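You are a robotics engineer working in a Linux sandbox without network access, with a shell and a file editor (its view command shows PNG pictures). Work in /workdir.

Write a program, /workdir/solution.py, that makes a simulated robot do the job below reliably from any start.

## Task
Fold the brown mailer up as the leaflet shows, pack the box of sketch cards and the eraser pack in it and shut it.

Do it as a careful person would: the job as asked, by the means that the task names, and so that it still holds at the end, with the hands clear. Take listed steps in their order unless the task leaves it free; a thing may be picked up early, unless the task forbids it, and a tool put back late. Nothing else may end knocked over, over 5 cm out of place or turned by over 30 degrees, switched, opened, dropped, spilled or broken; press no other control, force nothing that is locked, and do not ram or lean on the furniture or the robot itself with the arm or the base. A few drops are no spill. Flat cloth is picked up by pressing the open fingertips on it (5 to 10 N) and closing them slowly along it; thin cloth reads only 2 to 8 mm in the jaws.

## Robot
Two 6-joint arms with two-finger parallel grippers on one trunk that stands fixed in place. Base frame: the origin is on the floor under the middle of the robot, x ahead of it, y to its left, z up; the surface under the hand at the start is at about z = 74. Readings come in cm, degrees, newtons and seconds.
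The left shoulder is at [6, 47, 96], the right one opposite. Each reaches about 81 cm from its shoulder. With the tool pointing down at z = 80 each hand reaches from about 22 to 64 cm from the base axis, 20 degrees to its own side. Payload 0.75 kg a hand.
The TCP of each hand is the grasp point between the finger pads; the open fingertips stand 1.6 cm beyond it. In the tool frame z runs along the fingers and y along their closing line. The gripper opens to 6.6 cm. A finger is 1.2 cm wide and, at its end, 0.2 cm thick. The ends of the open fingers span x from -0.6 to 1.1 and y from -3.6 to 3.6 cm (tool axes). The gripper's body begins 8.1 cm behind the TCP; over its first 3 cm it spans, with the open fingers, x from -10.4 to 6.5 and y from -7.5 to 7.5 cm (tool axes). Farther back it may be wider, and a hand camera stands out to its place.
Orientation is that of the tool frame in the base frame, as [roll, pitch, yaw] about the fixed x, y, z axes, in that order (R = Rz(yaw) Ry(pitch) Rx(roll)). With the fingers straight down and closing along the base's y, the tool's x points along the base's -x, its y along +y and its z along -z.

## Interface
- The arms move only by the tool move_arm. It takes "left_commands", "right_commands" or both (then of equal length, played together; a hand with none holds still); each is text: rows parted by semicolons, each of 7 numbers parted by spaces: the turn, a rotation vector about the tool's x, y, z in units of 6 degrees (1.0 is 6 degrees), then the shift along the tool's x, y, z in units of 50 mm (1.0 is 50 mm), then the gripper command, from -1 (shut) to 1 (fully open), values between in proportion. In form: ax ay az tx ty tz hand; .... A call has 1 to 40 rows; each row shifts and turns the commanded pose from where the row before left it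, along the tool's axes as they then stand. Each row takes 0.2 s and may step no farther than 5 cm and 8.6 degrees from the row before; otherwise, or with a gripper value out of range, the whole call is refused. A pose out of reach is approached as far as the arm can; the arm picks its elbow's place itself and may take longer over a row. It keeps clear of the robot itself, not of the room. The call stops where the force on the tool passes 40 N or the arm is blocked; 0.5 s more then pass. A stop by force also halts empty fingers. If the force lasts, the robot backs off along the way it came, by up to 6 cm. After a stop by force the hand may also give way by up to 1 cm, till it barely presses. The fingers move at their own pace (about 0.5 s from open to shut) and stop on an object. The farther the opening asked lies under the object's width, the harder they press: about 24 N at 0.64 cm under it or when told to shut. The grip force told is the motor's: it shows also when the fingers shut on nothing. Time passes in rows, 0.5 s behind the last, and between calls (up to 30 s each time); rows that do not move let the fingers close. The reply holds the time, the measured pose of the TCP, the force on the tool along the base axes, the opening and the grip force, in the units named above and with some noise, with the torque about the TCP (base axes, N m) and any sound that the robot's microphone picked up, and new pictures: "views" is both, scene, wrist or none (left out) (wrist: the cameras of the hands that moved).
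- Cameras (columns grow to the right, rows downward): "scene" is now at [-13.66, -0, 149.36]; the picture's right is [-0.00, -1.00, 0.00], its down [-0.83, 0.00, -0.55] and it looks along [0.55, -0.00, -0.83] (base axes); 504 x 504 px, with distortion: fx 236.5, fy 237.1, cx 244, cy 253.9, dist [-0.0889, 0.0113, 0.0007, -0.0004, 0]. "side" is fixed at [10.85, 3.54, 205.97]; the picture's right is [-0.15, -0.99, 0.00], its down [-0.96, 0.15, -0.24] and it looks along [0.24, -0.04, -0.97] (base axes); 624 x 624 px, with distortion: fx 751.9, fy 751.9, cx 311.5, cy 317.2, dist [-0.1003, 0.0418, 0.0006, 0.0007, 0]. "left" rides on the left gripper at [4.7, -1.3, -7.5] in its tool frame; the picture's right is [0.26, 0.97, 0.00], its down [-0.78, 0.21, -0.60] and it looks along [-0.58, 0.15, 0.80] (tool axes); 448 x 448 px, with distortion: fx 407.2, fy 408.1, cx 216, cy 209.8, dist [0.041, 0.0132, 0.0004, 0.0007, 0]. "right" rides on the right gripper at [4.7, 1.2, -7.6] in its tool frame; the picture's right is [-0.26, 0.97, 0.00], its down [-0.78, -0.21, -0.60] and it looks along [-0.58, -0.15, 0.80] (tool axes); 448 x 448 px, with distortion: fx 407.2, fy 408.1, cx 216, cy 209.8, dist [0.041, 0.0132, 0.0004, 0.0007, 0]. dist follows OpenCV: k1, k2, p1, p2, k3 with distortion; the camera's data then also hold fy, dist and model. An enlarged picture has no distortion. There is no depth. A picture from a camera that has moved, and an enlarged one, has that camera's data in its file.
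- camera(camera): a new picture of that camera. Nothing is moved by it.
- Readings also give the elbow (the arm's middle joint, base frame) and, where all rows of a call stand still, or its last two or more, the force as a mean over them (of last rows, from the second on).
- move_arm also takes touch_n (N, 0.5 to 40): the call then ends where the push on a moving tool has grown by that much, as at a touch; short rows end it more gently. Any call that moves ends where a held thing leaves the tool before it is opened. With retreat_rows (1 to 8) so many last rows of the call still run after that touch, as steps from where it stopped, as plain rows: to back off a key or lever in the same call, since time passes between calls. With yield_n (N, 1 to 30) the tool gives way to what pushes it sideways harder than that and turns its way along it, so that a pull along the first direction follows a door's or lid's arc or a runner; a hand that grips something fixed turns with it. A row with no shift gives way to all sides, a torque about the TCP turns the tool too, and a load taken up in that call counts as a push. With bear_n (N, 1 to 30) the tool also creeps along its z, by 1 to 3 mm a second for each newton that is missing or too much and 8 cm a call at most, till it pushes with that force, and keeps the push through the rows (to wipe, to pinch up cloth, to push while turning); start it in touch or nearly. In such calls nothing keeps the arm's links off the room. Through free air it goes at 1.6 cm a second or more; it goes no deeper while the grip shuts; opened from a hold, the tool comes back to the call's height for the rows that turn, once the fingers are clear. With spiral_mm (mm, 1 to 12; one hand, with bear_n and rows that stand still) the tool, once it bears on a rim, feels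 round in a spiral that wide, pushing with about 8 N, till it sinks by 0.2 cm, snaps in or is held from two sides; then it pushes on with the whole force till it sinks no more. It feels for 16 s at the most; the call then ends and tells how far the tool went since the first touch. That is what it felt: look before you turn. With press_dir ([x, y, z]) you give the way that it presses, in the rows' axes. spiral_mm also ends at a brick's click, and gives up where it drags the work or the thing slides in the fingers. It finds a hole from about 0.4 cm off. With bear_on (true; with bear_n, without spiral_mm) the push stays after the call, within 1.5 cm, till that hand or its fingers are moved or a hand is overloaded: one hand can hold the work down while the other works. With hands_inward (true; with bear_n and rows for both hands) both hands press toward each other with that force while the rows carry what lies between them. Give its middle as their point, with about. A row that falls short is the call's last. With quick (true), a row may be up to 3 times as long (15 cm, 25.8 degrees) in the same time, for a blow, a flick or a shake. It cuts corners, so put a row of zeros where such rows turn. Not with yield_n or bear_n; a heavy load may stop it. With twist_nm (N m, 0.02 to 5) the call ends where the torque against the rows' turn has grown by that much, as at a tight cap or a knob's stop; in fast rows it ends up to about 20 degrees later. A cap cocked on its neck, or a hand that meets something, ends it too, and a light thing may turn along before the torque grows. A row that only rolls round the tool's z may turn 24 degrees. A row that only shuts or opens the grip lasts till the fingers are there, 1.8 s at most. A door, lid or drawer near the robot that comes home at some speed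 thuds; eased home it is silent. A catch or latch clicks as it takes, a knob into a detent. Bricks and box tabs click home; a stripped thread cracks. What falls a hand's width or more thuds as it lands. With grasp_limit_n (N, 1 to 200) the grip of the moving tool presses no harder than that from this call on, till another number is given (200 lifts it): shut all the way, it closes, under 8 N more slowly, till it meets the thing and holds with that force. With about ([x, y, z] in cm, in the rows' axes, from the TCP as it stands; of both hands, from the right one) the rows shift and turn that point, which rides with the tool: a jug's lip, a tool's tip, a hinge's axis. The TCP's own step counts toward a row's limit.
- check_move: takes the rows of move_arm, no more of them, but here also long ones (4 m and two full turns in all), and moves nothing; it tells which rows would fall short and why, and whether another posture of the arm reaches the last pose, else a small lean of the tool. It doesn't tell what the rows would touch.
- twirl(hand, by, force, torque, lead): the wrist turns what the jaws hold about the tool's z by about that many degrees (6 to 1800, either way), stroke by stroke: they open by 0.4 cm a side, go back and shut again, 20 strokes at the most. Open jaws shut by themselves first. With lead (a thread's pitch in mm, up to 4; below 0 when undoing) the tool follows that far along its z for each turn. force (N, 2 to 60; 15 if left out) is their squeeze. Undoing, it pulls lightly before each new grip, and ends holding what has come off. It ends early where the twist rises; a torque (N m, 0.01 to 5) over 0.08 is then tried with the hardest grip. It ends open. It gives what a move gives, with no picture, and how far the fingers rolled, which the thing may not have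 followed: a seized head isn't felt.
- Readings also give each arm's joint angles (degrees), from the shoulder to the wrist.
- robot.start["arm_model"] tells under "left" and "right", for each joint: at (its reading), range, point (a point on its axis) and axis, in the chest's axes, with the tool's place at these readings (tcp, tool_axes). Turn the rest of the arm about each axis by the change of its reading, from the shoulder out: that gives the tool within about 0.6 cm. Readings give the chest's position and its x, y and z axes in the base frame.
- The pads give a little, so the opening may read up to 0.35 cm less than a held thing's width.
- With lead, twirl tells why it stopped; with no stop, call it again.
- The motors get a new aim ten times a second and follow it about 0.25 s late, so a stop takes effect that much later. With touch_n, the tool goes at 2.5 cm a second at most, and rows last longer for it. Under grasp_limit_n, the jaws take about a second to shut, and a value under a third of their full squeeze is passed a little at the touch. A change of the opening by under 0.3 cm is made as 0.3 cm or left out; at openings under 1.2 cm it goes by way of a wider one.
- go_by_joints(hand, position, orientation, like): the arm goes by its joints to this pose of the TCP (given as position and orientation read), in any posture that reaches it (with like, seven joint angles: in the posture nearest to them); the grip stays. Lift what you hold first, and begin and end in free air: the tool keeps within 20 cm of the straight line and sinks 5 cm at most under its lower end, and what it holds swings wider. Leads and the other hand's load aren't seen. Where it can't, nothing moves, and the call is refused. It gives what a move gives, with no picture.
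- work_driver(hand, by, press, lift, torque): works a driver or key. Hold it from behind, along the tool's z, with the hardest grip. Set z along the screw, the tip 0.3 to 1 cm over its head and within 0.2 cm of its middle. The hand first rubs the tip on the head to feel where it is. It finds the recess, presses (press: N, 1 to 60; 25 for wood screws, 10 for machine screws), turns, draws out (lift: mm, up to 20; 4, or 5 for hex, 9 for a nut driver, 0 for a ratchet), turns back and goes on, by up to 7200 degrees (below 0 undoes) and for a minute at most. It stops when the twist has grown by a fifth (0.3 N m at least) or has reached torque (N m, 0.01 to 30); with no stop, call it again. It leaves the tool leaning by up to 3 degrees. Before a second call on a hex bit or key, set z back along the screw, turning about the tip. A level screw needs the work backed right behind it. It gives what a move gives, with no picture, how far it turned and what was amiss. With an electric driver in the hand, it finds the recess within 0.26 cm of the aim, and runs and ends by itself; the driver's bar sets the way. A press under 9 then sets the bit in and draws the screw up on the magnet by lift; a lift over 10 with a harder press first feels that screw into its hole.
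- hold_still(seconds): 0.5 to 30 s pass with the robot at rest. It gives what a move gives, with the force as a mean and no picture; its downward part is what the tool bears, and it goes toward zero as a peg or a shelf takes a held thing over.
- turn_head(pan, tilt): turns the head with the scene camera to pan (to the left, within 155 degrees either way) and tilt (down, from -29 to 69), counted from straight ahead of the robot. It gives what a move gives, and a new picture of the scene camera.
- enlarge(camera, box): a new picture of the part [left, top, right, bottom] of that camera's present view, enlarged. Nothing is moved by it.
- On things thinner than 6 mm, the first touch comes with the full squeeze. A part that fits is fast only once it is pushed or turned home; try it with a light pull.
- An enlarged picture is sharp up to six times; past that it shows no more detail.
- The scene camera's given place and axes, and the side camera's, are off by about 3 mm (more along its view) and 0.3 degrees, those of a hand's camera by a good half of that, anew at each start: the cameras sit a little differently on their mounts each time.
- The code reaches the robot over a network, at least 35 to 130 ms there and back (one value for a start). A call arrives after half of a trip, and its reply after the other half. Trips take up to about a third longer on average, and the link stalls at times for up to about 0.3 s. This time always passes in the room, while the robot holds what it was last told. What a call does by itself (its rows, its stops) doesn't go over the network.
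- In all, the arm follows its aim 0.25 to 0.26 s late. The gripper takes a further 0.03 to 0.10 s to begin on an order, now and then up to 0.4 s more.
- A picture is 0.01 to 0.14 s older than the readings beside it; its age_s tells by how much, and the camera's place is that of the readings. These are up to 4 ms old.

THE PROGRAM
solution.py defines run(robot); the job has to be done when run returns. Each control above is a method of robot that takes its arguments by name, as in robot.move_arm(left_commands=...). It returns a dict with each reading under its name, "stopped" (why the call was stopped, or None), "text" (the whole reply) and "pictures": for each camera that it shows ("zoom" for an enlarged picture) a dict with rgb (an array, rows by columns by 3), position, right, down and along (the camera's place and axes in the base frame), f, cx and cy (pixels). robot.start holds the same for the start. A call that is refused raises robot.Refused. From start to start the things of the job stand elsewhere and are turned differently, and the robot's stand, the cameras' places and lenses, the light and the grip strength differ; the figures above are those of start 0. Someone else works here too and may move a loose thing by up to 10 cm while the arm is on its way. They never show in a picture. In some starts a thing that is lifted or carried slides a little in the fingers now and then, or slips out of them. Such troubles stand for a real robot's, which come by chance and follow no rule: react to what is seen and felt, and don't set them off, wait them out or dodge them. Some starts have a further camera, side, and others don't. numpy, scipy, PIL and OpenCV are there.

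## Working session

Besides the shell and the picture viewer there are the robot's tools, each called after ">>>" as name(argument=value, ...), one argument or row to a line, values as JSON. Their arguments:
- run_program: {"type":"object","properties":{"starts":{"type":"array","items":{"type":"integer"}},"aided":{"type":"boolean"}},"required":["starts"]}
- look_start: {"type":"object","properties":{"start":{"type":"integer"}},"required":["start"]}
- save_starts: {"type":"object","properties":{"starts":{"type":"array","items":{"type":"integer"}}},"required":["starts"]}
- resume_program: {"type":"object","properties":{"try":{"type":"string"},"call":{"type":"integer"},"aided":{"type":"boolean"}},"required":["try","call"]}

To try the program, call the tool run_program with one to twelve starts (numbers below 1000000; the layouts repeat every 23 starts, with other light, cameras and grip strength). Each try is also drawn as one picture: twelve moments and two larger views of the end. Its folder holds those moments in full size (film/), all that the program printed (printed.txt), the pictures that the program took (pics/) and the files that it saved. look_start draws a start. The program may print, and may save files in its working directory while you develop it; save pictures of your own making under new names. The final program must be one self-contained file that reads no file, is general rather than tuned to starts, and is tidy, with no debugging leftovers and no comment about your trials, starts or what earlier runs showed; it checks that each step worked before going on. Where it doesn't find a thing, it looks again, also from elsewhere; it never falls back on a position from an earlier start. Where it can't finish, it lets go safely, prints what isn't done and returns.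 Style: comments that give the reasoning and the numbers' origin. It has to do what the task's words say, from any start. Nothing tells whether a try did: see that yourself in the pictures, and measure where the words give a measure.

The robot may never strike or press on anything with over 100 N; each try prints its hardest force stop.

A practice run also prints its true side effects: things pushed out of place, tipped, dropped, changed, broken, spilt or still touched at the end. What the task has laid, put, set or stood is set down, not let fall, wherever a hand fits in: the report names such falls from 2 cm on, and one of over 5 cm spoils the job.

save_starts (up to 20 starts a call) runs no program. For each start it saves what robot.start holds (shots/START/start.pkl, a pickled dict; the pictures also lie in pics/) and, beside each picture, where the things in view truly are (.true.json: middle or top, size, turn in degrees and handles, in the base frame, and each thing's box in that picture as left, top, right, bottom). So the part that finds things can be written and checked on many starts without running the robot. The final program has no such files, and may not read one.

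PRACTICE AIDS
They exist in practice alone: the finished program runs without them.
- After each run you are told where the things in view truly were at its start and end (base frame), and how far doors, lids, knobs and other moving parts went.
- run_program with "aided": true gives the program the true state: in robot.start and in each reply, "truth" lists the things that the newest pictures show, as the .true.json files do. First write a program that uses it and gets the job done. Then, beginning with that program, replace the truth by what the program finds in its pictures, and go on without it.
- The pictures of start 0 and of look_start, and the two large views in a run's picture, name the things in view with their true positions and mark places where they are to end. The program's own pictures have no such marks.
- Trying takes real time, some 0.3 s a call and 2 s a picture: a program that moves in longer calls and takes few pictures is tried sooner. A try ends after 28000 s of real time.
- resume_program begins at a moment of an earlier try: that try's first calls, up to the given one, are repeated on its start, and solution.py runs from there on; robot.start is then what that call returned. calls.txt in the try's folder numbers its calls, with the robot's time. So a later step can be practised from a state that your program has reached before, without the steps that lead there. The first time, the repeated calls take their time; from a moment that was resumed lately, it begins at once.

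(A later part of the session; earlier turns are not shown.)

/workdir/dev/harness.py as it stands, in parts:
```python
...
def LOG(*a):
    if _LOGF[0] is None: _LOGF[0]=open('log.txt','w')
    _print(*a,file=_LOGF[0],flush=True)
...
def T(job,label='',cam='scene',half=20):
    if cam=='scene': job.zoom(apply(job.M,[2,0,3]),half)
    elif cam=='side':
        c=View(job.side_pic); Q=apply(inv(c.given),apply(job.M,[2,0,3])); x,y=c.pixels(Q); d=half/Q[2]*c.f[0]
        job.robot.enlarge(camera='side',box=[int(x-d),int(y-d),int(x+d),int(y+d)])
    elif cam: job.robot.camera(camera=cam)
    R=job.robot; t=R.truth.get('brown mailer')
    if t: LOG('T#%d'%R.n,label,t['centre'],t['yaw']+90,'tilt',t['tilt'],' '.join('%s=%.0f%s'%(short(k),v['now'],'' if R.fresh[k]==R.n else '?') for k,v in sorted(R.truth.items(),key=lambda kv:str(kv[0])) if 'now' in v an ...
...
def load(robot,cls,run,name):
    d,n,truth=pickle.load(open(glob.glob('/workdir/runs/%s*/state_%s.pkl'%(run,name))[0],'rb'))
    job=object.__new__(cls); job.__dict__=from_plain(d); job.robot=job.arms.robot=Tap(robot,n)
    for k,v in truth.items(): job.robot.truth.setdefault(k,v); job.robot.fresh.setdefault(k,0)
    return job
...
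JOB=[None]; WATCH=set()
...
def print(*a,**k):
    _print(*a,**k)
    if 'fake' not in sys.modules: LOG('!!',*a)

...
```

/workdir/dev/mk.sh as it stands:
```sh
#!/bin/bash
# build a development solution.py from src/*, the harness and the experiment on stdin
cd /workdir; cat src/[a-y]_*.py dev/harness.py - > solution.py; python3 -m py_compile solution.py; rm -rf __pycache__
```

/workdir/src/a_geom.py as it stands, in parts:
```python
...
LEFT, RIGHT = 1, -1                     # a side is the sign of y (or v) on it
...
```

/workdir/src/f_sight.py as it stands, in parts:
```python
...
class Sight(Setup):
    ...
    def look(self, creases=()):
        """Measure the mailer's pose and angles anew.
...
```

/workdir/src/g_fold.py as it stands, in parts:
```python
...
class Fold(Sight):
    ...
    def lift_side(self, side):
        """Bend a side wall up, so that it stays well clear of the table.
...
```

```bash
cd /workdir; grep -n "offsets\|^D " runs/074_start51/log.txt; awk '/==== stage 7/,/LOOK #261/' runs/074_start51/log.txt | cut -c1-170
```

```text
18:D (-0.20 -0.00 0.1)
20:offsets [ 0.95  0.18 -0.1  -2.19  0.32 -0.86] mount [ 0.05  0.   -0.11]
21:offsets [-0.03 -0.11  0.25  0.48 -0.13 -2.46] mount [ 0.15  0.04 -0.13]
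==== stage 7
  #199 come:911<lift_side | l -3.5 20.2 3.4 lag 0.3 0.3 0.1 F -3 1 3 o3.45 | r -6.1 -2.4 6.3 lag 0.1 -0.1 0.0 F 1 0 1 o3.44
  #201 lift_side:1478<lock_side | l -3.4 20.2 1.5 lag 0.2 0.3 0.0 F -3 1 2 o3.45 | r -6.3 -2.6 2.8 lag 0.2 0.1 0.0 F -0 1 2 o3.44
  #202 pinch:924<lift_side | r -6.3 -2.6 2.6 lag 0.2 0.1 0.2 F -1 -2 4 o0.20
  #203 lift_side:1480<lock_side | r -6.0 -2.7 4.0 lag -0.1 0.2 0.3 F 3 4 -2 o0.20
  #204 lift_side:1481<lock_side | l -3.1 17.8 1.5 lag -0.1 0.1 0.0 F -2 2 2 o3.45
  #205 lift_side:1482<lock_side | l -3.0 17.0 4.2 lag -0.2 -0.2 0.2 F 0 1 -4 o3.46 | r -5.9 -2.5 2.7 lag -0.2 -0.0 0.1 F 1 2 8 o0.20
  #206 lift_side:1483<lock_side | l -2.7 8.8 9.2 lag -0.5 -0.4 0.0 F -3 5 -0 o3.46
  #207 lift_side:1484<lock_side | l -3.0 19.2 9.6 lag -0.2 -0.2 -0.2 F 4 -2 -2 o3.45
  #208 lift_side:1485<lock_side | r -6.2 -2.7 2.4 lag 0.1 0.2 0.4 F -0 -1 -1 o3.49
  #209 leave:905<lift_side | l -7.8 27.6 30.1 lag 0.0 -0.3 -0.1 F -0 0 -2 o3.45 | r -7.0 -27.0 30.2 lag 0.3 0.3 -0.2 F 0 0 -1 o3.49
LOOK #210 t576 (39.15 -0.36 -1.3) err (-0.03 0.03 0.0) tilt 0 misfit [0.7] Oul=38 Inl=4
  #211 come:911<hold | r -1.9 -3.4 1.4 lag 0.2 0.2 0.0 F 0 -0 1 o0.00
  #213 hold:935<hold_floor | r -1.7 -3.2 0.4 lag 0.0 0.0 -0.1 F -2 -5 20 o0.00
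  #214 come:911<roll_side | l -2.9 22.7 4.1 lag -0.2 -0.2 0.1 F -2 1 2 o1.26
  #215 roll_side:1524<lock_side | l -3.8 10.0 8.7 lag -0.5 -0.1 -0.0 F -2 4 0 o6.01
  #216 roll_side:1524<lock_side | l -2.8 7.6 5.0 lag -0.9 -0.5 -0.3 F -4 10 8 o6.10
  #217 roll_side:1524<lock_side | l -2.2 7.6 2.9 lag -0.2 -0.2 0.3 F -3 5 6 o4.46
   keys ['stopped', 'text', 't', "left joints allow a turn about the tool's z of", 'chest position', 'chest axes', 'head pan, tilt', 'stopped in row 3 (left hand)', 'trut
   >> stopped in row 3 (left hand): the held thing left the tool; the commanded pose is now the measured one
  #220 roll_side:1524<lock_side | l -2.2 8.7 1.6 lag -0.2 -0.3 -0.1 F 1 -1 4 o2.33
  #221 roll_side:1527<lock_side | l -2.2 8.8 1.7 lag -0.2 0.2 -0.4 F -4 5 -2 o2.33
  #222 roll_side:1530<lock_side | l -1.9 9.4 1.8 lag -0.5 -0.4 -0.5 F -5 8 5 o0.85
  #223 roll_side:1531<lock_side | l -1.9 9.3 1.9 lag -0.5 -0.3 -0.6 F 1 -1 -2 o0.85
  #224 roll_side:1536<lock_side | l -1.8 9.4 1.8 lag -0.6 -0.4 -0.5 F -7 10 10 o0.92
  #225 roll_side:1537<lock_side | l -1.8 9.0 1.9 lag -0.6 -0.0 -0.6 F 4 -3 -4 o1.63
  #226 roll_side:1538<lock_side | l -1.9 8.9 2.0 lag -0.5 0.1 -0.7 F 1 -0 -1 o3.03
  #227 leave:905<roll_side | l -7.7 27.6 31.2 lag -0.1 -0.4 -1.2 F 2 -3 1 o3.03
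  #228 leave:905<unhold | r -6.6 -27.5 30.7 lag 0.1 0.7 -0.7 F 0 -0 -2 o0.00
LOOK #229 t622 (39.58 -0.05 -2.0) err (-0.12 0.01 0.2) tilt 0 misfit [0.0] Oul=90 Inl=94/101
saved s7 call 229 t 621.7
==== stage 8
  #231 come:911<lift_side | l -5.6 2.1 7.0 lag -0.4 0.4 -0.7 F 0 -0 2 o3.33 | r -3.1 -20.2 4.0 lag -0.1 -0.3 -0.4 F -2 -1 3 o3.54
  #233 lift_side:1478<lock_side | l -5.7 2.1 3.3 lag -0.2 0.4 -0.5 F 1 -1 2 o3.33 | r -3.0 -20.1 2.0 lag -0.2 -0.4 -0.5 F -2 -2 2 o3.54
  #234 pinch:924<lift_side | l -5.7 2.1 3.3 lag -0.2 0.4 -0.5 F 0 -0 5 o0.21
  #235 lift_side:1480<lock_side | l -5.6 2.4 4.5 lag -0.3 0.1 -0.2 F 3 -5 -2 o0.21
  #236 lift_side:1481<lock_side | r -2.8 -17.7 2.0 lag -0.4 -0.2 -0.5 F -3 -2 3 o3.54
  #237 lift_side:1482<lock_side | l -5.5 2.3 3.3 lag -0.5 0.2 -0.5 F -1 2 11 o0.21 | r -2.7 -16.8 4.7 lag -0.5 0.0 -0.3 F -0 -1 -4 o3.55
  #238 lift_side:1483<lock_side | r -2.6 -8.7 9.7 lag -0.6 0.2 -0.5 F -2 -4 0 o3.55
  #239 lift_side:1484<lock_side | r -2.9 -19.1 9.7 lag -0.3 0.0 -0.3 F 2 1 -3 o3.54
  #240 lift_side:1485<lock_side | l -5.6 2.4 2.8 lag -0.3 0.1 0.0 F -2 1 0 o3.46
  #241 leave:905<lift_side | l -8.6 26.9 30.6 lag 0.0 -0.2 -0.6 F 2 -1 -1 o3.46 | r -6.4 -27.7 30.4 lag -0.2 0.5 -0.4 F 0 0 -3 o3.54
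LOOK #242 t655 (40.02 0.19 -1.6) err (-0.18 0.07 0.2) tilt 0 misfit [0.0] Our=37 Inr=2
  #243 come:911<hold | l -1.7 3.3 2.0 lag 0.0 -0.1 -0.6 F -1 0 1 o0.00
  #245 hold:935<hold_floor | l -1.6 3.2 0.4 lag -0.1 -0.0 -0.1 F -4 5 20 o0.00
  #246 come:911<roll_side | r -2.9 -22.4 4.3 lag -0.2 -0.2 -0.2 F -3 -2 3 o1.35
  #247 roll_side:1524<lock_side | r -3.2 -10.0 9.4 lag -1.1 0.2 -0.7 F -1 -3 3 o6.04
  #248 roll_side:1524<lock_side | r -2.6 -7.1 6.7 lag -1.1 0.0 -2.0 F -11 -20 26 o6.10
  #249 roll_side:1524<lock_side | r -2.5 -6.8 5.3 lag 0.1 -0.5 -2.2 F -16 -16 30 o4.56
   keys ['stopped', 'text', 't', "right joints allow a turn about the tool's z of", 'chest position', 'chest axes', 'head pan, tilt', 'stops so far', 'stopped in row 2 (r
   >> stopped in row 2 (right hand): the force on the tool passed its limit at 47 N (the readings are from after the stop); the commanded pose is now the measured one
  #250 roll_side:1524<lock_side | r -2.5 -7.0 5.4 lag 0.0 0.0 0.0 F 0 -0 5 o4.33
!! Looking again, as a move was cut short: stopped in row 2 (right hand): the force on the tool passed its limit at 47 N (the readings are from after the stop); the comma
  #251 withdraw:963<lock_side | r -1.9 -7.1 5.7 lag -0.6 0.1 -0.4 F -2 -3 2 o5.31
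  #252 withdraw:963<lock_side | r -2.0 -7.2 11.6 lag -0.6 0.2 -0.2 F 0 1 -3 o5.33
  #253 withdraw:963<lock_side | r -2.1 -7.3 20.1 lag -0.5 0.3 -0.1 F 0 -0 -3 o5.33
  #254 leave:905<withdraw | r -6.9 -27.9 30.6 lag -0.3 0.5 -0.6 F 2 2 2 o5.33
  #255 withdraw:963<lock_side | l 0.7 3.0 2.7 lag -1.8 0.5 -2.2 F 0 -0 -2 o1.00
  #256 withdraw:963<lock_side | l -0.4 5.2 8.7 lag -1.5 0.5 -2.7 F 3 -4 -2 o1.00
  #257 withdraw:963<lock_side | l -0.9 6.0 22.9 lag -1.1 -0.3 -2.9 F -1 0 -4 o1.00
  #258 leave:905<withdraw | l -9.0 27.4 31.9 lag 0.3 -0.8 -1.9 F 2 -1 2 o1.00
  #259 park:901<withdraw | l -8.7 27.4 31.5 lag -0.1 -0.9 -1.5 F -4 1 -2 o1.00 | r -7.1 -27.9 30.4 lag -0.2 0.5 -0.4 F 3 1 1 o5.33
LOOK #261 t704 (41.24 2.72 -1.3) err (-0.19 0.06 0.0) tilt 0 misfit [0.0] Our=53 Rmr=0/44 Inr=48/1
```

```bash
cd /workdir; grep -n "offsets\|^D " runs/074_start73/log.txt; awk '/==== stage 5/,/LOOK #214/' runs/074_start73/log.txt | cut -c1-170; python3 - <<'EOF'
import pickle
s=pickle.load(open('shots/0/start.pkl','rb'))
m=s['arm_model']
for k in m: print(k,m[k]['range'],m[k]['at'])
EOF
```

```text
18:D (-0.07 -0.12 0.7)
20:offsets [-1.37 -0.22  0.41  2.34  1.   -0.06] mount [ 0.13  0.04 -0.2 ]
21:offsets [ 1.64  0.24 -0.12 -2.37 -1.79  2.09] mount [-0.1   0.02  0.19]
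==== stage 5
  #163 come:911<hold | r -2.0 -3.4 0.8 lag 0.3 0.2 0.6 F 0 1 1 o0.00
  #165 hold:935<hold_floor | r -1.8 -3.2 0.4 lag 0.1 -0.0 -0.2 F -5 -4 25 o0.00
  #167 come:911<fold_ear | l -12.0 15.0 5.4 lag -0.1 0.2 -0.1 F -1 3 2 o4.23
  #168 fold_ear:1450<fold_ears | l -12.1 11.7 1.9 lag -0.2 0.1 -0.1 F -1 3 3 o4.23
  #169 sweep:1445<fold_ear | l -4.3 9.3 1.9 lag -0.2 -0.1 0.2 F -3 5 2 o4.51
  #170 sweep:1445<fold_ear | l -5.1 7.0 2.6 lag -0.2 -0.3 0.4 F 0 2 -2 o2.34
  #171 fold_ear:1456<fold_ears | l -5.1 6.9 2.6 lag -0.2 -0.2 0.4 F 1 1 -0 o0.49
  #172 sweep:1445<fold_ear | l -4.5 10.0 1.7 lag 0.0 0.2 0.1 F 2 -4 -3 o4.44
  #173 leave:905<fold_ear | l -7.4 32.3 30.4 lag 0.2 0.2 -0.4 F -0 -1 -2 o4.44
  #174 come:911<fold_ear | l 12.2 15.2 4.9 lag 0.2 0.0 0.2 F -4 3 2 o4.44
  #175 fold_ear:1450<fold_ears | l 12.2 11.7 1.6 lag 0.2 0.0 0.1 F -5 3 2 o4.44
  #176 sweep:1445<fold_ear | l 4.7 9.4 2.1 lag -0.2 -0.2 0.1 F -2 4 2 o4.44
  #177 sweep:1445<fold_ear | l 5.9 7.2 2.8 lag -0.5 -0.5 0.2 F -3 3 2 o2.27
  #178 fold_ear:1456<fold_ears | l 6.3 7.2 3.0 lag -0.9 -0.5 0.1 F 0 3 1 o0.49
  #179 sweep:1445<fold_ear | l 4.3 10.1 1.7 lag 0.2 0.1 0.2 F 3 -3 -3 o4.41
  #180 leave:905<fold_ear | l -7.5 32.1 30.6 lag 0.3 0.4 -0.6 F 1 -1 -2 o4.41
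  #181 leave:905<unhold | r -7.7 -21.3 30.0 lag 0.1 -0.2 0.0 F -1 1 -2 o0.00
LOOK #182 t507 (39.67 -5.44 -1.4) err (-0.03 0.03 -0.2) tilt 0 misfit [0.0] front=84 FEl=94 BEl=96
saved s5 call 182 t 507.0
==== stage 6
  #184 come:911<hold | l -2.0 3.5 1.0 lag 0.3 -0.3 0.4 F 0 1 2 o0.00
  #186 hold:935<hold_floor | l -1.9 3.3 0.3 lag 0.2 -0.1 -0.0 F -5 8 22 o0.00
  #188 come:911<fold_ear | r -12.4 -15.6 4.4 lag -0.2 0.2 0.2 F -2 -2 4 o4.41
   >> right hand out of reach, approached as far as the arm can: row 5 (row 5: joint 6 at its end (1 is at the shoulder); short by 1.1 cm and 1.0 degrees)
  #189 fold_ear:1450<fold_ears | r -12.1 -12.8 2.0 lag 0.0 0.0 0.0 F -2 -2 2 o4.41
!! Looking again, as a move was cut short: row 5 (row 5: joint 6 at its end (1 is at the shoulder); short by 1.1 cm and 1.0 degrees).
  #190 withdraw:963<fold_ears | r -12.1 -12.8 2.0 lag -0.0 0.0 0.0 F -1 -2 -2 o5.42
  #191 withdraw:963<fold_ears | r -12.4 -16.3 6.7 lag -0.0 -0.6 -0.5 F 2 0 -4 o5.42
  #192 withdraw:963<fold_ears | r -12.8 -16.8 20.3 lag 0.3 -0.2 -0.3 F -1 0 -3 o5.42
  #193 leave:905<withdraw | r -7.6 -21.3 29.7 lag 0.5 -0.4 0.3 F -2 -0 -2 o5.42
  #194 withdraw:963<fold_ears | l -1.8 3.2 0.4 lag -0.1 0.1 -0.1 F -2 4 3 o0.98
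  #195 withdraw:963<fold_ears | l -2.9 5.3 5.6 lag 0.3 0.1 0.2 F 3 -5 -2 o1.01
  #196 withdraw:963<fold_ears | l -2.9 5.2 19.6 lag 0.3 0.2 0.4 F 1 -0 -3 o1.01
  #197 leave:905<withdraw | l -8.7 32.0 30.6 lag 0.3 0.2 -0.6 F 2 -2 2 o1.01
  #198 park:901<withdraw | l -8.8 32.0 30.2 lag 0.3 0.3 -0.2 F -2 2 -2 o1.01 | r -7.6 -21.4 29.9 lag 0.4 -0.4 0.1 F -3 -2 -2 o5.42
LOOK #199 t557 (39.42 -5.57 -1.0) err (-0.04 0.09 -0.3) tilt 0 misfit [0.5] FEr=-14 BEr=-17
  #200 come:911<hold | l -2.1 3.1 1.2 lag 0.4 0.1 0.3 F 1 -1 2 o0.00
  #202 hold:935<hold_floor | l -2.0 3.1 0.3 lag 0.3 0.1 -0.0 F -3 4 20 o0.00
  #203 come:911<fold_ear | r -12.5 -15.1 4.9 lag -0.1 -0.4 -0.3 F -2 -1 3 o4.41
   >> right hand out of reach, approached as far as the arm can: row 4 (row 4: joint 6 at its end (1 is at the shoulder); short by 1.0 cm and 0.0 degrees)
  #204 fold_ear:1450<fold_ears | r -12.3 -13.0 2.7 lag 0.0 0.0 0.0 F -1 -2 2 o4.41
!! Looking again, as a move was cut short: row 4 (row 4: joint 6 at its end (1 is at the shoulder); short by 1.0 cm and 0.0 degrees).
  #205 withdraw:963<fold_ears | r -12.4 -13.0 2.7 lag 0.2 -0.0 0.0 F -1 -2 -2 o5.39
  #206 withdraw:963<fold_ears | r -12.7 -16.8 7.2 lag 0.0 -0.4 -0.3 F 2 2 -4 o5.39
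  #207 withdraw:963<fold_ears | r -13.0 -17.1 20.1 lag 0.3 -0.1 -0.1 F -0 1 -3 o5.39
  #208 leave:905<withdraw | r -7.5 -21.3 29.7 lag 0.4 -0.2 0.3 F -3 -1 -2 o5.39
  #209 withdraw:963<fold_ears | l -1.9 3.0 0.4 lag -0.1 0.1 -0.2 F -3 5 2 o1.01
  #210 withdraw:963<fold_ears | l -3.0 5.3 5.5 lag 0.2 -0.0 0.3 F 3 -5 -2 o1.01
  #211 withdraw:963<fold_ears | l -2.9 5.3 19.7 lag 0.1 -0.0 0.3 F -0 0 -3 o1.01
  #212 leave:905<withdraw | l -8.3 32.3 30.4 lag 0.3 0.1 -0.4 F 3 -2 2 o1.01
  #213 park:901<withdraw | l -8.1 32.4 30.1 lag 0.1 0.1 -0.1 F -1 1 -1 o1.01 | r -7.5 -21.5 29.6 lag 0.4 -0.1 0.4 F -2 -3 -2 o5.39
LOOK #214 t599 (39.28 -5.71 -0.5) err (-0.01 0.06 -0.0) tilt 0 misfit [0.0] FEr=-15 BEr=-16
left [[-175.0, 175.0], [-104.0, 70.0], [0.0, 0.0], [2.0, 178.0], [-175.0, 175.0], [-105.0, 126.0], [-175.0, 175.0]] [53.26, 23.46, 0.0, 71.57, 0.01, 86.24, 53.03]
right [[-175.0, 175.0], [-104.0, 70.0], [0.0, 0.0], [2.0, 178.0], [-175.0, 175.0], [-105.0, 126.0], [-175.0, 175.0]] [59.82, 10.07, 0.0, 76.18, 0.11, 94.81, 59.48]
```

```bash
cd /workdir; grep -n "offsets\|^D " runs/074_start55/log.txt; awk '/==== stage 5/,/==== stage 6/' runs/074_start55/log.txt | cut -c1-170; echo; grep -n "offsets\|^D " runs/074_start49/log.txt; awk '/==== stage 5/,/==== stage 6/' runs/074_start49/log.txt | cut -c1-170
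```

```text
18:D (-0.35 0.01 -0.1)
20:offsets [-0.33  0.16 -0.15  1.33  0.97 -0.92] mount [ 0.05 -0.09  0.23]
21:offsets [ 0.89  0.16 -0.08 -2.12  0.76 -0.4 ] mount [ 0.04 -0.16 -0.19]
==== stage 5
  #137 come:911<hold | r -2.1 -3.3 1.1 lag 0.4 0.1 0.3 F 0 -1 2 o0.00
  #139 hold:935<hold_floor | r -2.0 -3.3 0.4 lag 0.3 0.1 -0.2 F -6 -7 26 o0.00
  #141 come:911<fold_ear | l -12.0 15.3 5.4 lag -0.1 -0.0 -0.0 F -2 3 2 o4.24
  #142 fold_ear:1450<fold_ears | l -12.1 11.8 1.9 lag -0.1 -0.1 -0.1 F -1 3 2 o4.24
  #143 sweep:1445<fold_ear | l -4.2 9.5 1.9 lag -0.3 -0.3 0.2 F -3 4 1 o4.52
  #144 sweep:1445<fold_ear | l -5.0 6.9 2.7 lag -0.3 -0.2 0.3 F -0 2 -1 o2.34
   keys ['stopped', 'text', 't', "left joints allow a turn about the tool's z of", 'chest position', 'chest axes', 'head pan, tilt', 'stops so far', 'stopped in row 1 (ri
   >> stopped in row 1 (right hand): the force on the tool passed its limit at 40 N (the readings are from after the stop); the commanded pose is now the measured one
  #145 fold_ear:1456<fold_ears | l -5.1 6.8 2.7 lag 0.0 0.0 0.0 F 1 0 0 o0.53
!! Looking again, as a move was cut short: stopped in row 1 (right hand): the force on the tool passed its limit at 40 N (the readings are from after the stop); the comma
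  #146 withdraw:963<fold_ears | l -5.1 6.6 3.0 lag 0.0 0.2 -0.2 F 1 0 -2 o1.56
  #147 withdraw:963<fold_ears | l -4.9 10.4 7.8 lag -0.1 0.6 -0.8 F 2 -2 -4 o1.54
  #148 withdraw:963<fold_ears | l -5.2 10.7 20.8 lag 0.2 0.3 -0.8 F -0 0 -3 o1.54
  #149 leave:905<withdraw | l -7.7 32.1 30.8 lag 0.4 0.3 -0.8 F -0 -0 -2 o1.54
  #150 withdraw:963<fold_ears | r -1.0 -2.5 2.9 lag -0.7 -0.7 -2.3 F 1 -0 -3 o1.01
  #151 withdraw:963<fold_ears | r -1.8 -4.7 8.5 lag -0.8 -0.7 -2.5 F 2 4 -3 o1.01
  #152 withdraw:963<fold_ears | r -2.3 -5.4 22.4 lag -0.2 0.0 -2.4 F -0 -1 -2 o1.01
  #153 leave:905<withdraw | r -7.9 -21.7 31.9 lag 0.5 0.1 -1.9 F 3 1 1 o1.01
  #154 park:901<withdraw | l -7.5 32.2 30.4 lag 0.2 0.2 -0.4 F -1 2 -3 o1.54 | r -7.9 -21.7 31.6 lag 0.5 0.1 -1.6 F -4 -2 -2 o1.01
LOOK #155 t447 (39.36 -5.40 -1.2) err (-0.06 -0.02 0.0) tilt 0 misfit [0.2] front=88 FEl=90 BEl=-20
  #156 come:911<hold | r -1.8 -3.0 1.1 lag 0.1 -0.2 0.3 F 0 -1 2 o0.00
  #158 hold:935<hold_floor | r -1.6 -2.7 0.4 lag -0.1 -0.5 -0.2 F -1 -1 21 o0.00
  #159 come:911<fold_ear | l 12.5 14.6 6.0 lag 0.0 0.6 -0.9 F -6 1 2 o4.39
!! Looking again, as the left hand did not get where it was meant to.
  #160 withdraw:963<fold_ears | l 12.2 14.2 6.2 lag 0.2 0.4 -0.3 F 0 1 -1 o5.38
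  #161 withdraw:963<fold_ears | l 12.6 18.5 10.4 lag -0.1 0.5 -0.2 F 7 -3 -1 o5.38
  #162 withdraw:963<fold_ears | l 12.5 18.6 20.1 lag 0.1 0.3 -0.1 F -0 0 -3 o5.38
  #163 leave:905<withdraw | l -7.9 32.2 30.6 lag -0.1 0.1 -0.6 F 4 -1 1 o5.38
  #164 withdraw:963<fold_ears | r -1.3 -2.5 0.6 lag -0.3 -0.2 -0.1 F -3 -5 4 o1.01
  #165 withdraw:963<fold_ears | r -2.2 -5.0 5.7 lag -0.3 -0.0 0.3 F 2 4 -3 o1.01
  #166 withdraw:963<fold_ears | r -2.3 -5.1 19.8 lag -0.2 0.1 0.2 F -1 1 -4 o1.01
  #167 leave:905<withdraw | r -6.9 -21.7 30.0 lag 0.0 -0.1 0.0 F 3 2 2 o1.01
  #168 park:901<withdraw | l -8.2 32.2 30.4 lag 0.1 0.1 -0.4 F -3 2 -2 o5.38 | r -6.9 -21.6 29.9 lag -0.0 -0.2 0.1 F -3 -2 -2 o1.01
LOOK #169 t488 (39.29 -5.18 -1.6) err (-0.15 -0.01 0.2) tilt 0 misfit [0.4] FEl=90 BEl=-20
  #170 come:911<hold | r -1.7 -3.3 1.2 lag -0.0 0.1 0.3 F -0 0 1 o0.00
  #172 hold:935<hold_floor | r -1.6 -3.3 0.4 lag -0.1 0.1 -0.2 F -5 -5 22 o0.00
  #173 come:911<fold_ear | l 12.4 14.7 5.3 lag 0.1 0.5 -0.2 F -6 3 1 o4.39
  #174 fold_ear:1450<fold_ears | l 12.3 11.3 2.0 lag 0.1 0.3 -0.4 F -7 4 3 o4.39
  #175 sweep:1445<fold_ear | l 4.8 9.3 2.6 lag -0.2 -0.0 -0.5 F -4 4 2 o4.39
  #176 sweep:1445<fold_ear | l 5.7 6.7 3.3 lag -0.2 0.0 -0.3 F -5 4 2 o2.32
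  #177 fold_ear:1456<fold_ears | l 5.9 6.7 3.4 lag -0.4 0.0 -0.4 F -3 3 1 o0.63
  #178 sweep:1445<fold_ear | l 4.5 10.0 2.1 lag 0.0 0.3 -0.2 F 4 -3 -4 o4.43
  #179 leave:905<fold_ear | l -8.3 32.1 30.4 lag 0.1 -0.1 -0.4 F -1 -0 -2 o4.43
  #180 leave:905<unhold | r -6.7 -21.9 30.0 lag 0.0 -0.1 -0.0 F -1 0 -2 o0.00
LOOK #181 t530 (39.52 -4.91 -1.6) err (-0.01 -0.03 -0.2) tilt 0 misfit [0.5] tuck=-1 FEl=90 BEl=102
saved s5 call 181 t 530.4
==== stage 6

18:D (-0.21 0.02 0.5)
20:offsets [ 0.23  0.22 -0.14 -1.51  1.4   0.6 ] mount [-0.01  0.04 -0.22]
21:offsets [ 0.46  0.2  -0.22  0.05 -0.31  0.19] mount [ 0.16 -0.04  0.21]
==== stage 5
  #147 come:911<hold | r -1.7 -3.5 1.3 lag 0.0 0.3 0.1 F 0 0 1 o0.00
  #149 hold:935<hold_floor | r -1.6 -3.3 0.6 lag -0.1 0.1 -0.3 F -5 -6 24 o0.00
  #151 come:911<fold_ear | l -12.3 15.1 5.4 lag -0.0 0.1 -0.2 F -2 2 3 o4.23
  #152 fold_ear:1450<fold_ears | l -12.3 11.7 1.7 lag -0.1 -0.0 -0.0 F -1 2 2 o4.23
  #153 sweep:1445<fold_ear | l -4.4 9.5 2.0 lag -0.1 -0.3 0.1 F -2 4 3 o4.52
  #154 sweep:1445<fold_ear | l -5.1 7.1 2.9 lag -0.3 -0.4 0.2 F 1 2 -3 o2.35
  #155 fold_ear:1456<fold_ears | l -5.0 6.9 3.0 lag -0.4 -0.2 0.0 F 0 0 -1 o0.54
  #156 sweep:1445<fold_ear | l -4.8 10.3 1.6 lag 0.3 -0.0 0.3 F 3 -3 -2 o4.36
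  #157 leave:905<fold_ear | l -7.4 26.9 30.2 lag 0.2 0.1 -0.2 F 0 -1 -1 o4.36
  #158 come:911<fold_ear | l 12.0 15.2 5.2 lag 0.2 0.1 0.3 F -3 2 1 o4.36
  #159 fold_ear:1450<fold_ears | l 13.0 12.4 2.2 lag -0.7 -0.7 -0.3 F -3 4 5 o4.33
  #160 sweep:1445<fold_ear | l 4.6 9.4 2.0 lag -0.1 -0.2 0.1 F -2 2 3 o4.36
  #161 sweep:1445<fold_ear | l 6.5 8.4 2.4 lag -1.3 -1.7 0.6 F -3 11 2 o2.28
!! Looking again, as the left hand did not get where it was meant to.
  #162 withdraw:963<fold_ears | l 6.3 8.7 2.0 lag 0.2 -0.3 0.4 F 1 -0 -0 o3.28
  #163 withdraw:963<fold_ears | l 6.0 13.5 5.5 lag 0.2 0.0 0.2 F 3 -2 -4 o3.28
  #164 withdraw:963<fold_ears | l 6.1 13.5 20.0 lag 0.1 -0.0 0.0 F -0 -1 -3 o3.28
  #165 leave:905<withdraw | l -7.4 26.9 30.3 lag 0.2 0.1 -0.3 F 3 -0 0 o3.28
  #166 withdraw:963<fold_ears | r -1.0 -3.4 0.8 lag -0.2 -0.1 -0.2 F -0 -0 -2 o1.00
  #167 withdraw:963<fold_ears | r -2.1 -5.8 6.0 lag -0.0 0.1 0.1 F 2 4 -3 o1.00
  #168 withdraw:963<fold_ears | r -2.0 -5.9 19.8 lag -0.1 0.2 0.2 F -0 0 -2 o1.00
  #169 leave:905<withdraw | r -7.6 -27.1 30.2 lag 0.1 0.1 -0.2 F 2 3 1 o1.00
  #170 park:901<withdraw | l -7.3 27.0 30.0 lag 0.1 -0.1 0.0 F -3 3 -2 o3.28 | r -7.6 -27.2 29.9 lag 0.0 0.1 0.1 F -3 -1 -2 o1.00
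LOOK #171 t477 (40.01 -0.06 -5.3) err (-0.08 0.01 -0.4) tilt 0 misfit [0.9] front=86 FEl=93 BEl=51
  #172 come:911<drag | l -0.3 13.1 1.3 lag 0.3 -0.1 -0.0 F 1 -0 2 o0.00 | r 0.1 -13.2 1.2 lag -0.1 0.2 0.0 F 0 1 1 o0.00
  #174 drag:1303<bring | l -0.1 13.2 0.3 lag 0.1 -0.2 -0.1 F -2 1 14 o0.00 | r 0.0 -13.1 0.4 lag -0.0 0.1 -0.1 F -2 -4 13 o0.00
  #175 drag:1305<bring | l -1.1 13.5 0.3 lag -0.6 -0.6 -0.1 F 6 -1 3 o0.00 | r 0.3 -12.8 0.4 lag 0.4 -0.2 -0.1 F -7 -5 16 o0.00
  #176 drag:1309<bring | l -1.5 13.6 0.3 lag -0.9 -1.0 -0.1 F 5 2 4 o0.00 | r 0.3 -12.7 0.4 lag 0.8 -0.5 -0.1 F -7 -3 15 o0.00
  #177 drag:1309<bring | l -1.6 13.5 0.3 lag -1.2 -1.4 -0.1 F 5 3 6 o0.00 | r 0.4 -12.7 0.4 lag 1.1 -0.8 -0.1 F -8 -1 14 o0.00
  #178 leave:905<drag | l -10.6 26.0 30.3 lag 0.1 0.2 -0.3 F -0 -0 -2 o0.00 | r -5.6 -27.5 30.2 lag 0.2 -0.0 -0.2 F -1 1 -2 o0.00
LOOK #179 t497 (39.61 0.35 -1.5) err (-0.06 0.01 -0.3) tilt 0 misfit [0.9] 
  #180 come:911<hold | r -1.9 -3.4 1.2 lag 0.2 0.2 0.2 F 0 -1 2 o0.00
  #182 hold:935<hold_floor | r -1.7 -3.1 0.6 lag -0.0 -0.1 -0.3 F -4 -5 23 o0.00
  #183 come:911<fold_ear | l 7.8 16.3 5.0 lag 0.1 -0.0 0.1 F -5 1 2 o4.40
  #184 fold_ear:1450<fold_ears | l 7.8 12.8 1.7 lag 0.1 -0.0 -0.0 F -3 3 2 o4.40
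  #185 sweep:1445<fold_ear | l 4.7 9.4 2.1 lag -0.2 -0.2 0.1 F -2 2 2 o4.40
  #186 sweep:1445<fold_ear | l 5.6 7.1 2.8 lag -0.2 -0.4 0.2 F -4 3 2 o2.32
  #187 fold_ear:1456<fold_ears | l 5.9 7.1 2.9 lag -0.5 -0.4 0.2 F -0 4 2 o0.52
  #188 sweep:1445<fold_ear | l 4.4 10.1 1.7 lag 0.1 0.1 0.2 F 3 -2 -3 o4.43
  #189 leave:905<fold_ear | l -8.4 26.4 30.4 lag 0.1 0.0 -0.4 F 0 -0 -2 o4.43
  #190 leave:905<unhold | r -7.0 -27.6 30.4 lag 0.1 0.0 -0.4 F -0 -0 -2 o0.00
LOOK #191 t531 (39.87 0.71 -1.5) err (-0.03 -0.04 -0.1) tilt 0 misfit [0.9] FEl=92 BEl=94
saved s5 call 191 t 531.2
==== stage 6
```

```bash
cd /workdir; sed -n 215,250p runs/074_start51/calls.txt | cut -c1-200; ls runs/074_start51/pics | sed -n 1,200p | tr '\n' ' '; cat dev/mont.py
```

```text
215 596.0 s move_arm
216 599.0 s move_arm
217 601.6 s move_arm
218 603.2 s move_arm
219 604.3 s move_arm
220 606.0 s move_arm
221 607.0 s move_arm
222 608.4 s move_arm
223 610.1 s move_arm
224 612.3 s move_arm
225 614.0 s move_arm
226 615.1 s move_arm
227 617.9 s move_arm
228 621.7 s move_arm
229 621.8 s enlarge
230 632.4 s move_arm
231 636.1 s move_arm
232 636.2 s enlarge
233 637.8 s move_arm
234 639.4 s move_arm
235 640.8 s move_arm
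236 642.5 s move_arm
237 644.5 s move_arm
238 648.1 s move_arm
239 650.9 s move_arm
240 652.0 s move_arm
241 655.0 s move_arm
242 655.0 s enlarge
243 661.0 s move_arm
244 661.1 s enlarge
245 663.1 s move_arm
246 668.7 s move_arm
247 675.3 s move_arm
248 678.3 s move_arm
249 680.9 s move_arm
250 681.8 s move_arm
000_left.json 000_left.png 000_right.json 000_right.png 000_scene.json 000_scene.png 000_side.json 000_side.png 003_scene.json 003_scene.png 004_zoom.json 004_zoom.png 005_zoom.json 005_zoom.png 006_left.json 006_left.png 007_left.json 007_left.png 009_left.json 009_left.png 010_left.json 010_left.png 011_left.json 011_left.png 013_left.json 013_left.png 015_right.json 015_right.png 017_right.json 017_right.png 018_right.json 018_right.png 019_right.json 019_right.png 021_right.json 021_right.png 022_right.json 022_right.png 025_zoom.json 025_zoom.png 026_zoom.json 026_zoom.png 027_zoom.json 027_zoom.png 028_zoom.json 028_zoom.png 031_zoom.json 031_zoom.png 032_right.json 032_right.png 042_zoom.json 042_zoom.png 043_zoom.json 043_zoom.png 044_zoom.json 044_zoom.png 045_zoom.json 045_zoom.png 046_zoom.json 046_zoom.png 049_zoom.json 049_zoom.png 050_left.json 050_left.png 058_zoom.json 058_zoom.png 059_zoom.json 059_zoom.png 060_zoom.json 060_zoom.png 063_zoom.json 063_zoom.png 064_left.json 064_left.png 075_zoom.json 075_zoom.png 076_zoom.json 076_zoom.png 077_zoom.json 077_zoom.png 080_zoom.json 080_zoom.png 087_zoom.json 087_zoom.png 090_zoom.json 090_zoom.png 102_zoom.json 102_zoom.png 118_zoom.json 118_zoom.png 121_zoom.json 121_zoom.png 127_zoom.json 127_zoom.png 130_zoom.json 130_zoom.png 140_zoom.json 140_zoom.png 143_zoom.json 143_zoom.png 148_zoom.json 148_zoom.png 151_zoom.json 151_zoom.png 161_zoom.json 161_zoom.png 176_zoom.json 176_zoom.png 180_zoom.json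 180_zoom.png 190_zoom.json 190_zoom.png 192_zoom.json 192_zoom.png 212_zoom.json 212_zoom.png 216_zoom.json 216_zoom.png 235_zoom.json 235_zoom.png 239_zoom.json 239_zoom.png 249_zoom.json 249_zoom.png 251_zoom.json 251_zoom.png 270_zoom.json 270_zoom.png 273_zoom.json 273_zoom.png 284_zoom.json 284_zoom.png 286_zoom.json 286_zoom.png 303_zoom.json 303_zoom.png 304_zoom.json 304_zoom.png 306_zoom.json 306_zoom.png 312_zoom.json 312_zoom.png 314_zoom.json 314_zoom.png 332_zoom.json 332_zoom.png 335_zoom.json 335_zoom.png 342_zoom.json 342_zoom.png 344_zoom.json 344_zoom.png 362_zoom.json 362_zoom.png 365_zoom.json 365_zoom.png 371_zoom.json 371_zoom.png 373_zoom.json 373_zoom.png 390_zoom.json 390_zoom.png 393_zoom.json 393_zoom.png 400_zoom.json 400_zoom.png 402_zoom.json 402_zoom.png 420_zoom.json 420_zoom.png 432_zoom.json 432_zoom.png 436_zoom.json 436_zoom.png 442_zoom.json 442_zoom.png 444_zoom.json 444_zoom.png 462_zoom.json 462_zoom.png #!/usr/bin/env python3
"""mont.py run cols size name-patterns... -> pics/m.png"""
import sys,glob,os
from PIL import Image, ImageDraw, ImageEnhance
import numpy as np
run=sys.argv[1]
if run=='last': run=sorted(glob.glob('/workdir/runs/*'))[-1]
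elif not os.path.isdir(run): run=sorted(glob.glob('/workdir/runs/'+run+'*'))[-1]
cols=int(sys.argv[2]); size=int(sys.argv[3])
fs=[]
for p in sys.argv[4:]:
    fs+=sorted(glob.glob(f'{run}/pics/{p}*.png'))+sorted(glob.glob(f'{run}/{p}*.png'))+sorted(glob.glob(f'{run}/{p}*.jpg'))
gam=float(os.environ.get('GAM',0.75))
n=len(fs); rows=(n+cols-1)//cols
o=Image.new('RGB',(cols*size,rows*size))
for k,f in enumerate(fs):
    im=Image.open(f).convert('RGB'); s=size/max(im.size); im=im.resize((int(im.size[0]*s),int(im.size[1]*s)),Image.LANCZOS)
    im=Image.fromarray((255*(np.asarray(im)/255.)**gam).astype(np.uint8))
    ImageDraw.Draw(im).text((3,3),os.path.basename(f)[:-4],fill=(255,255,0))
    o.paste(im,((k%cols)*size,(k//cols)*size))
o.save(os.environ.get('OUT','/workdir/pics/m.png')); print(run,n,o.size)
```

View /workdir/runs/074_start51/film.png

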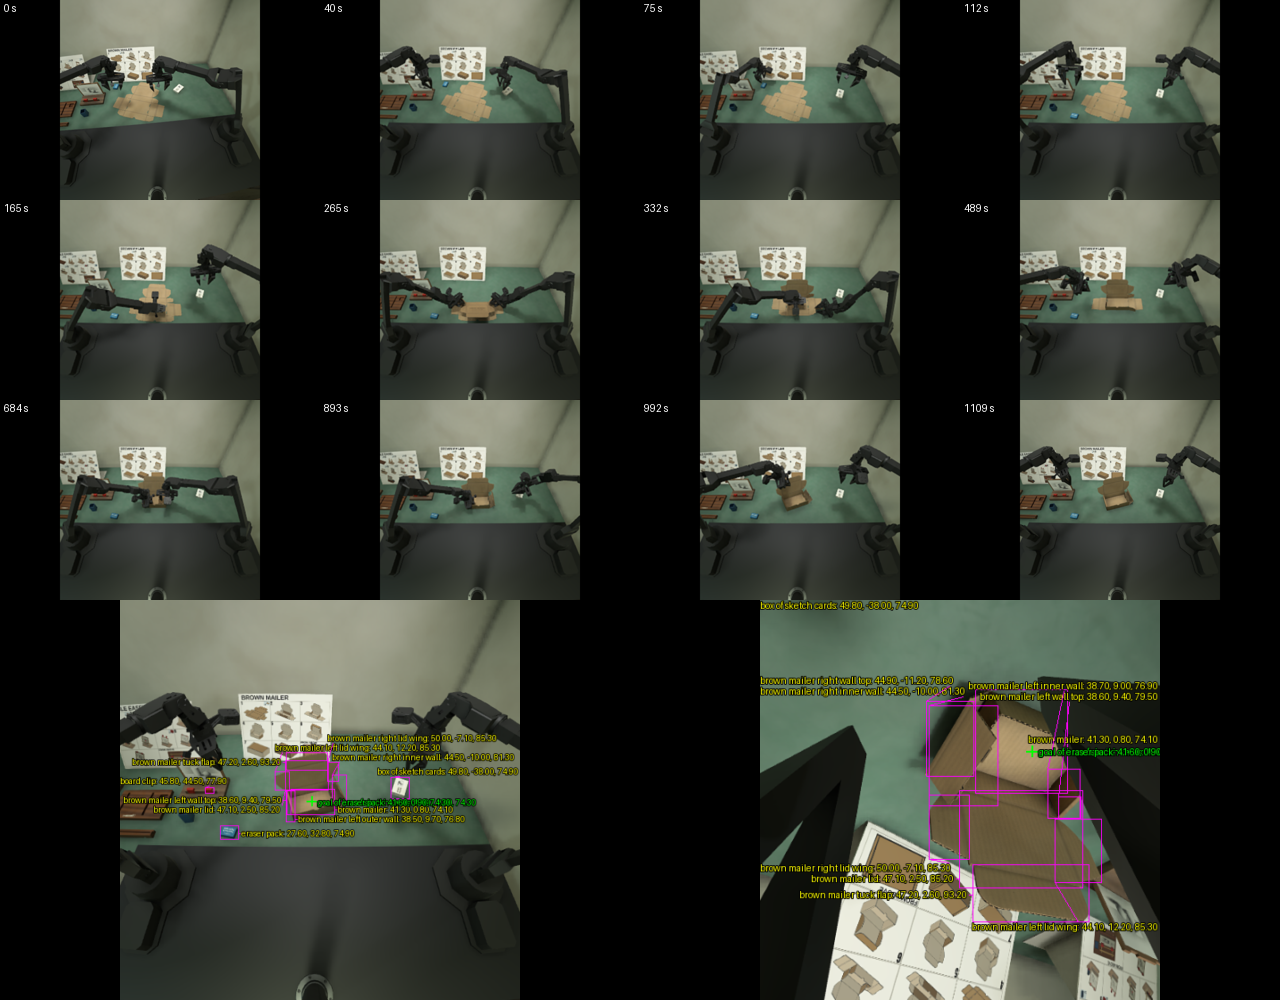

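```bash
cd /workdir; cat > /tmp/rollJ.py <<'EOF'
class J(Logged,Job):
    def roll_side(self,side):
        mv=self.arms.move; job=self
        def move(paths,grip=None,push=None,**k):
            if side in paths and isinstance(paths[side],list) and k.get('speed')==0.6 and grip and isinstance(grip[side],list):
                for i in range(len(paths[side])):
                    r=mv({side:paths[side][i]},grip={side:grip[side][i]},push={side:push[side][i]},**k)
                    T(job,'wp',cam='side' if hasattr(job,'side_pic') and job.side_pic else 'scene',half=14)
                return r
            return mv(paths,grip,push,**k)
        self.arms.move=move
        try: super().roll_side(side)
        finally: del self.arms.move
EOF
(cat /tmp/rollJ.py; cat <<'EOF'
def run(robot):
    job=load(robot,J,'074_start51','s7'); JOB[0]=job
    job.lift_side(RIGHT); job.look([("outer", RIGHT), ("inner", RIGHT)])
    try: job.roll_side(RIGHT)
    except Trouble as e: LOG('!!',e)
    T(job,'end'); robot.camera(camera='left'); robot.camera(camera='side')
EOF
) | dev/mk.sh
```

```text
(no output)
```

>>> resume_program(
  try="074_start51",
  call=229,
  aided=true,
)

```text
start 51: the program ran to its end; ended at 710 s after 66 calls; force stops 0; side effects: none; picture: runs/075_start51/film.png
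truly, at the start (base frame, cm): brown mailer middle [37.5, 9.1, 74.1], turned -109.0 degrees; box of sketch cards middle [52.5, -27.2, 74.9], turned 132.0 degrees; brown mailer inside top [37.9, 8.9, 74.3], turned -109.0 degrees; eraser pack middle [61.3, 29.7, 74.9], turned 168.0 degrees; brown mailer right wall top middle [32.6, -5.1, 74.1], turned to 0.0 degrees (shut 90.0, open 0.0); brown mailer right inner wall middle [31.6, -7.9, 74.1], turned to 0.0 degrees (shut 90.0, open 0.0); brown mailer right outer wall middle [33.6, -2.3, 74.1], turned to -0.0 degrees (shut 90.0, open 0.0); brown mailer right back ear middle [41.7, -4.6, 74.1], turned to 0.0 degrees (shut 90.0, open 0.0); brown mailer left front ear middle [33.3, 22.8, 74.1], turned to -0.0 degrees (shut 90.0, open 0.0); brown mailer left outer wall middle [41.4, 20.4, 74.1], turned to -0.0 degrees (shut 90.0, open 0.0); brown mailer left wall top middle [42.4, 23.2, 74.1], turned to 0.0 degrees (shut 90.0, open 0.0); brown mailer right front ear middle [25.7, 0.9, 74.1], turned to -0.0 degrees (shut 90.0, open 0.0); brown mailer left inner wall middle [43.4, 26.0, 74.1], turned to 0.0 degrees (shut 90.0, open 0.0); brown mailer front wall middle [29.4, 11.9, 74.1], turned to 0.0 degrees (shut 90.0, open 0.0); brown mailer right lid wing middle [50.3, -6.1, 74.1], turned to 0.0 degrees (shut 90.0, open 0.0); brown mailer left back ear middle [49.2, 17.3, 74.1], turned to 0.0 degrees (shut 90.0, open 0.0)
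truly, at the end (base frame, cm): brown mailer middle [40.5, -0.1, 74.1], turned -92.0 degrees; box of sketch cards middle [49.8, -38.0, 74.9], turned 155.0 degrees; brown mailer inside top [40.9, -0.1, 74.3], turned -92.0 degrees; eraser pack middle [27.6, 32.8, 74.9], turned -100.0 degrees; brown mailer right lid wing middle [46.6, -10.4, 85.3], turned to 0.0 degrees (shut 90.0, open 0.0); brown mailer left lid wing middle [47.1, 9.9, 85.3], turned to 1.2 degrees (shut 90.0, open 0.0); brown mailer right wall top middle [40.2, -9.1, 79.5], turned to 79.9 degrees (shut 90.0, open 0.0); brown mailer left wall top middle [40.7, 8.9, 79.5], turned to 78.5 degrees (shut 90.0, open 0.0); brown mailer tuck flap middle [47.2, -0.3, 93.2], turned to -0.0 degrees (shut 90.0, open 0.0); board clip middle [45.8, 44.5, 77.9], turned -90.0 degrees; brown mailer left front ear middle [37.3, 9.0, 76.7], turned to 89.5 degrees (shut 90.0, open 0.0); brown mailer right front ear middle [36.8, -9.0, 76.7], turned to 89.5 degrees (shut 90.0, open 0.0); brown mailer right outer wall middle [40.2, -9.4, 76.8], turned to 89.5 degrees (shut 90.0, open 0.0); brown mailer left outer wall middle [40.7, 9.3, 76.8], turned to 89.6 degrees (shut 90.0, open 0.0); brown mailer right inner wall middle [40.2, -8.7, 77.0], turned to 99.2 degrees (shut 90.0, open 0.0); brown mailer left inner wall middle [40.7, 8.6, 77.0], turned to 100.6 degrees (shut 90.0, open 0.0)
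truly, parts that move: brown mailer right wall top turns from 90 (shut) to 0 (open) degrees: 0 at the start, 0 to 98.9 on the way, 79.9 at the end; brown mailer right inner wall turns from 90 (shut) to 0 (open) degrees: 0 at the start, 0 to 112.1 on the way, 99.2 at the end; brown mailer right outer wall turns from 90 (shut) to 0 (open) degrees: -0 at the start, -0 to 90.6 on the way, 89.5 at the end; brown mailer right back ear turns from 90 (shut) to 0 (open) degrees: 0 at the start, -47.9 to 172 on the way, 89.5 at the end; brown mailer left front ear turns from 90 (shut) to 0 (open) degrees: -0 at the start, -45.6 to 172 on the way, 89.5 at the end; brown mailer left outer wall turns from 90 (shut) to 0 (open) degrees: -0 at the start, -0 to 90.8 on the way, 89.6 at the end; brown mailer left wall top turns from 90 (shut) to 0 (open) degrees: 0 at the start, 0 to 98.9 on the way, 78.5 at the end; brown mailer right front ear turns from 90 (shut) to 0 (open) degrees: -0 at the start, -46.2 to 172 on the way, 89.5 at the end
```

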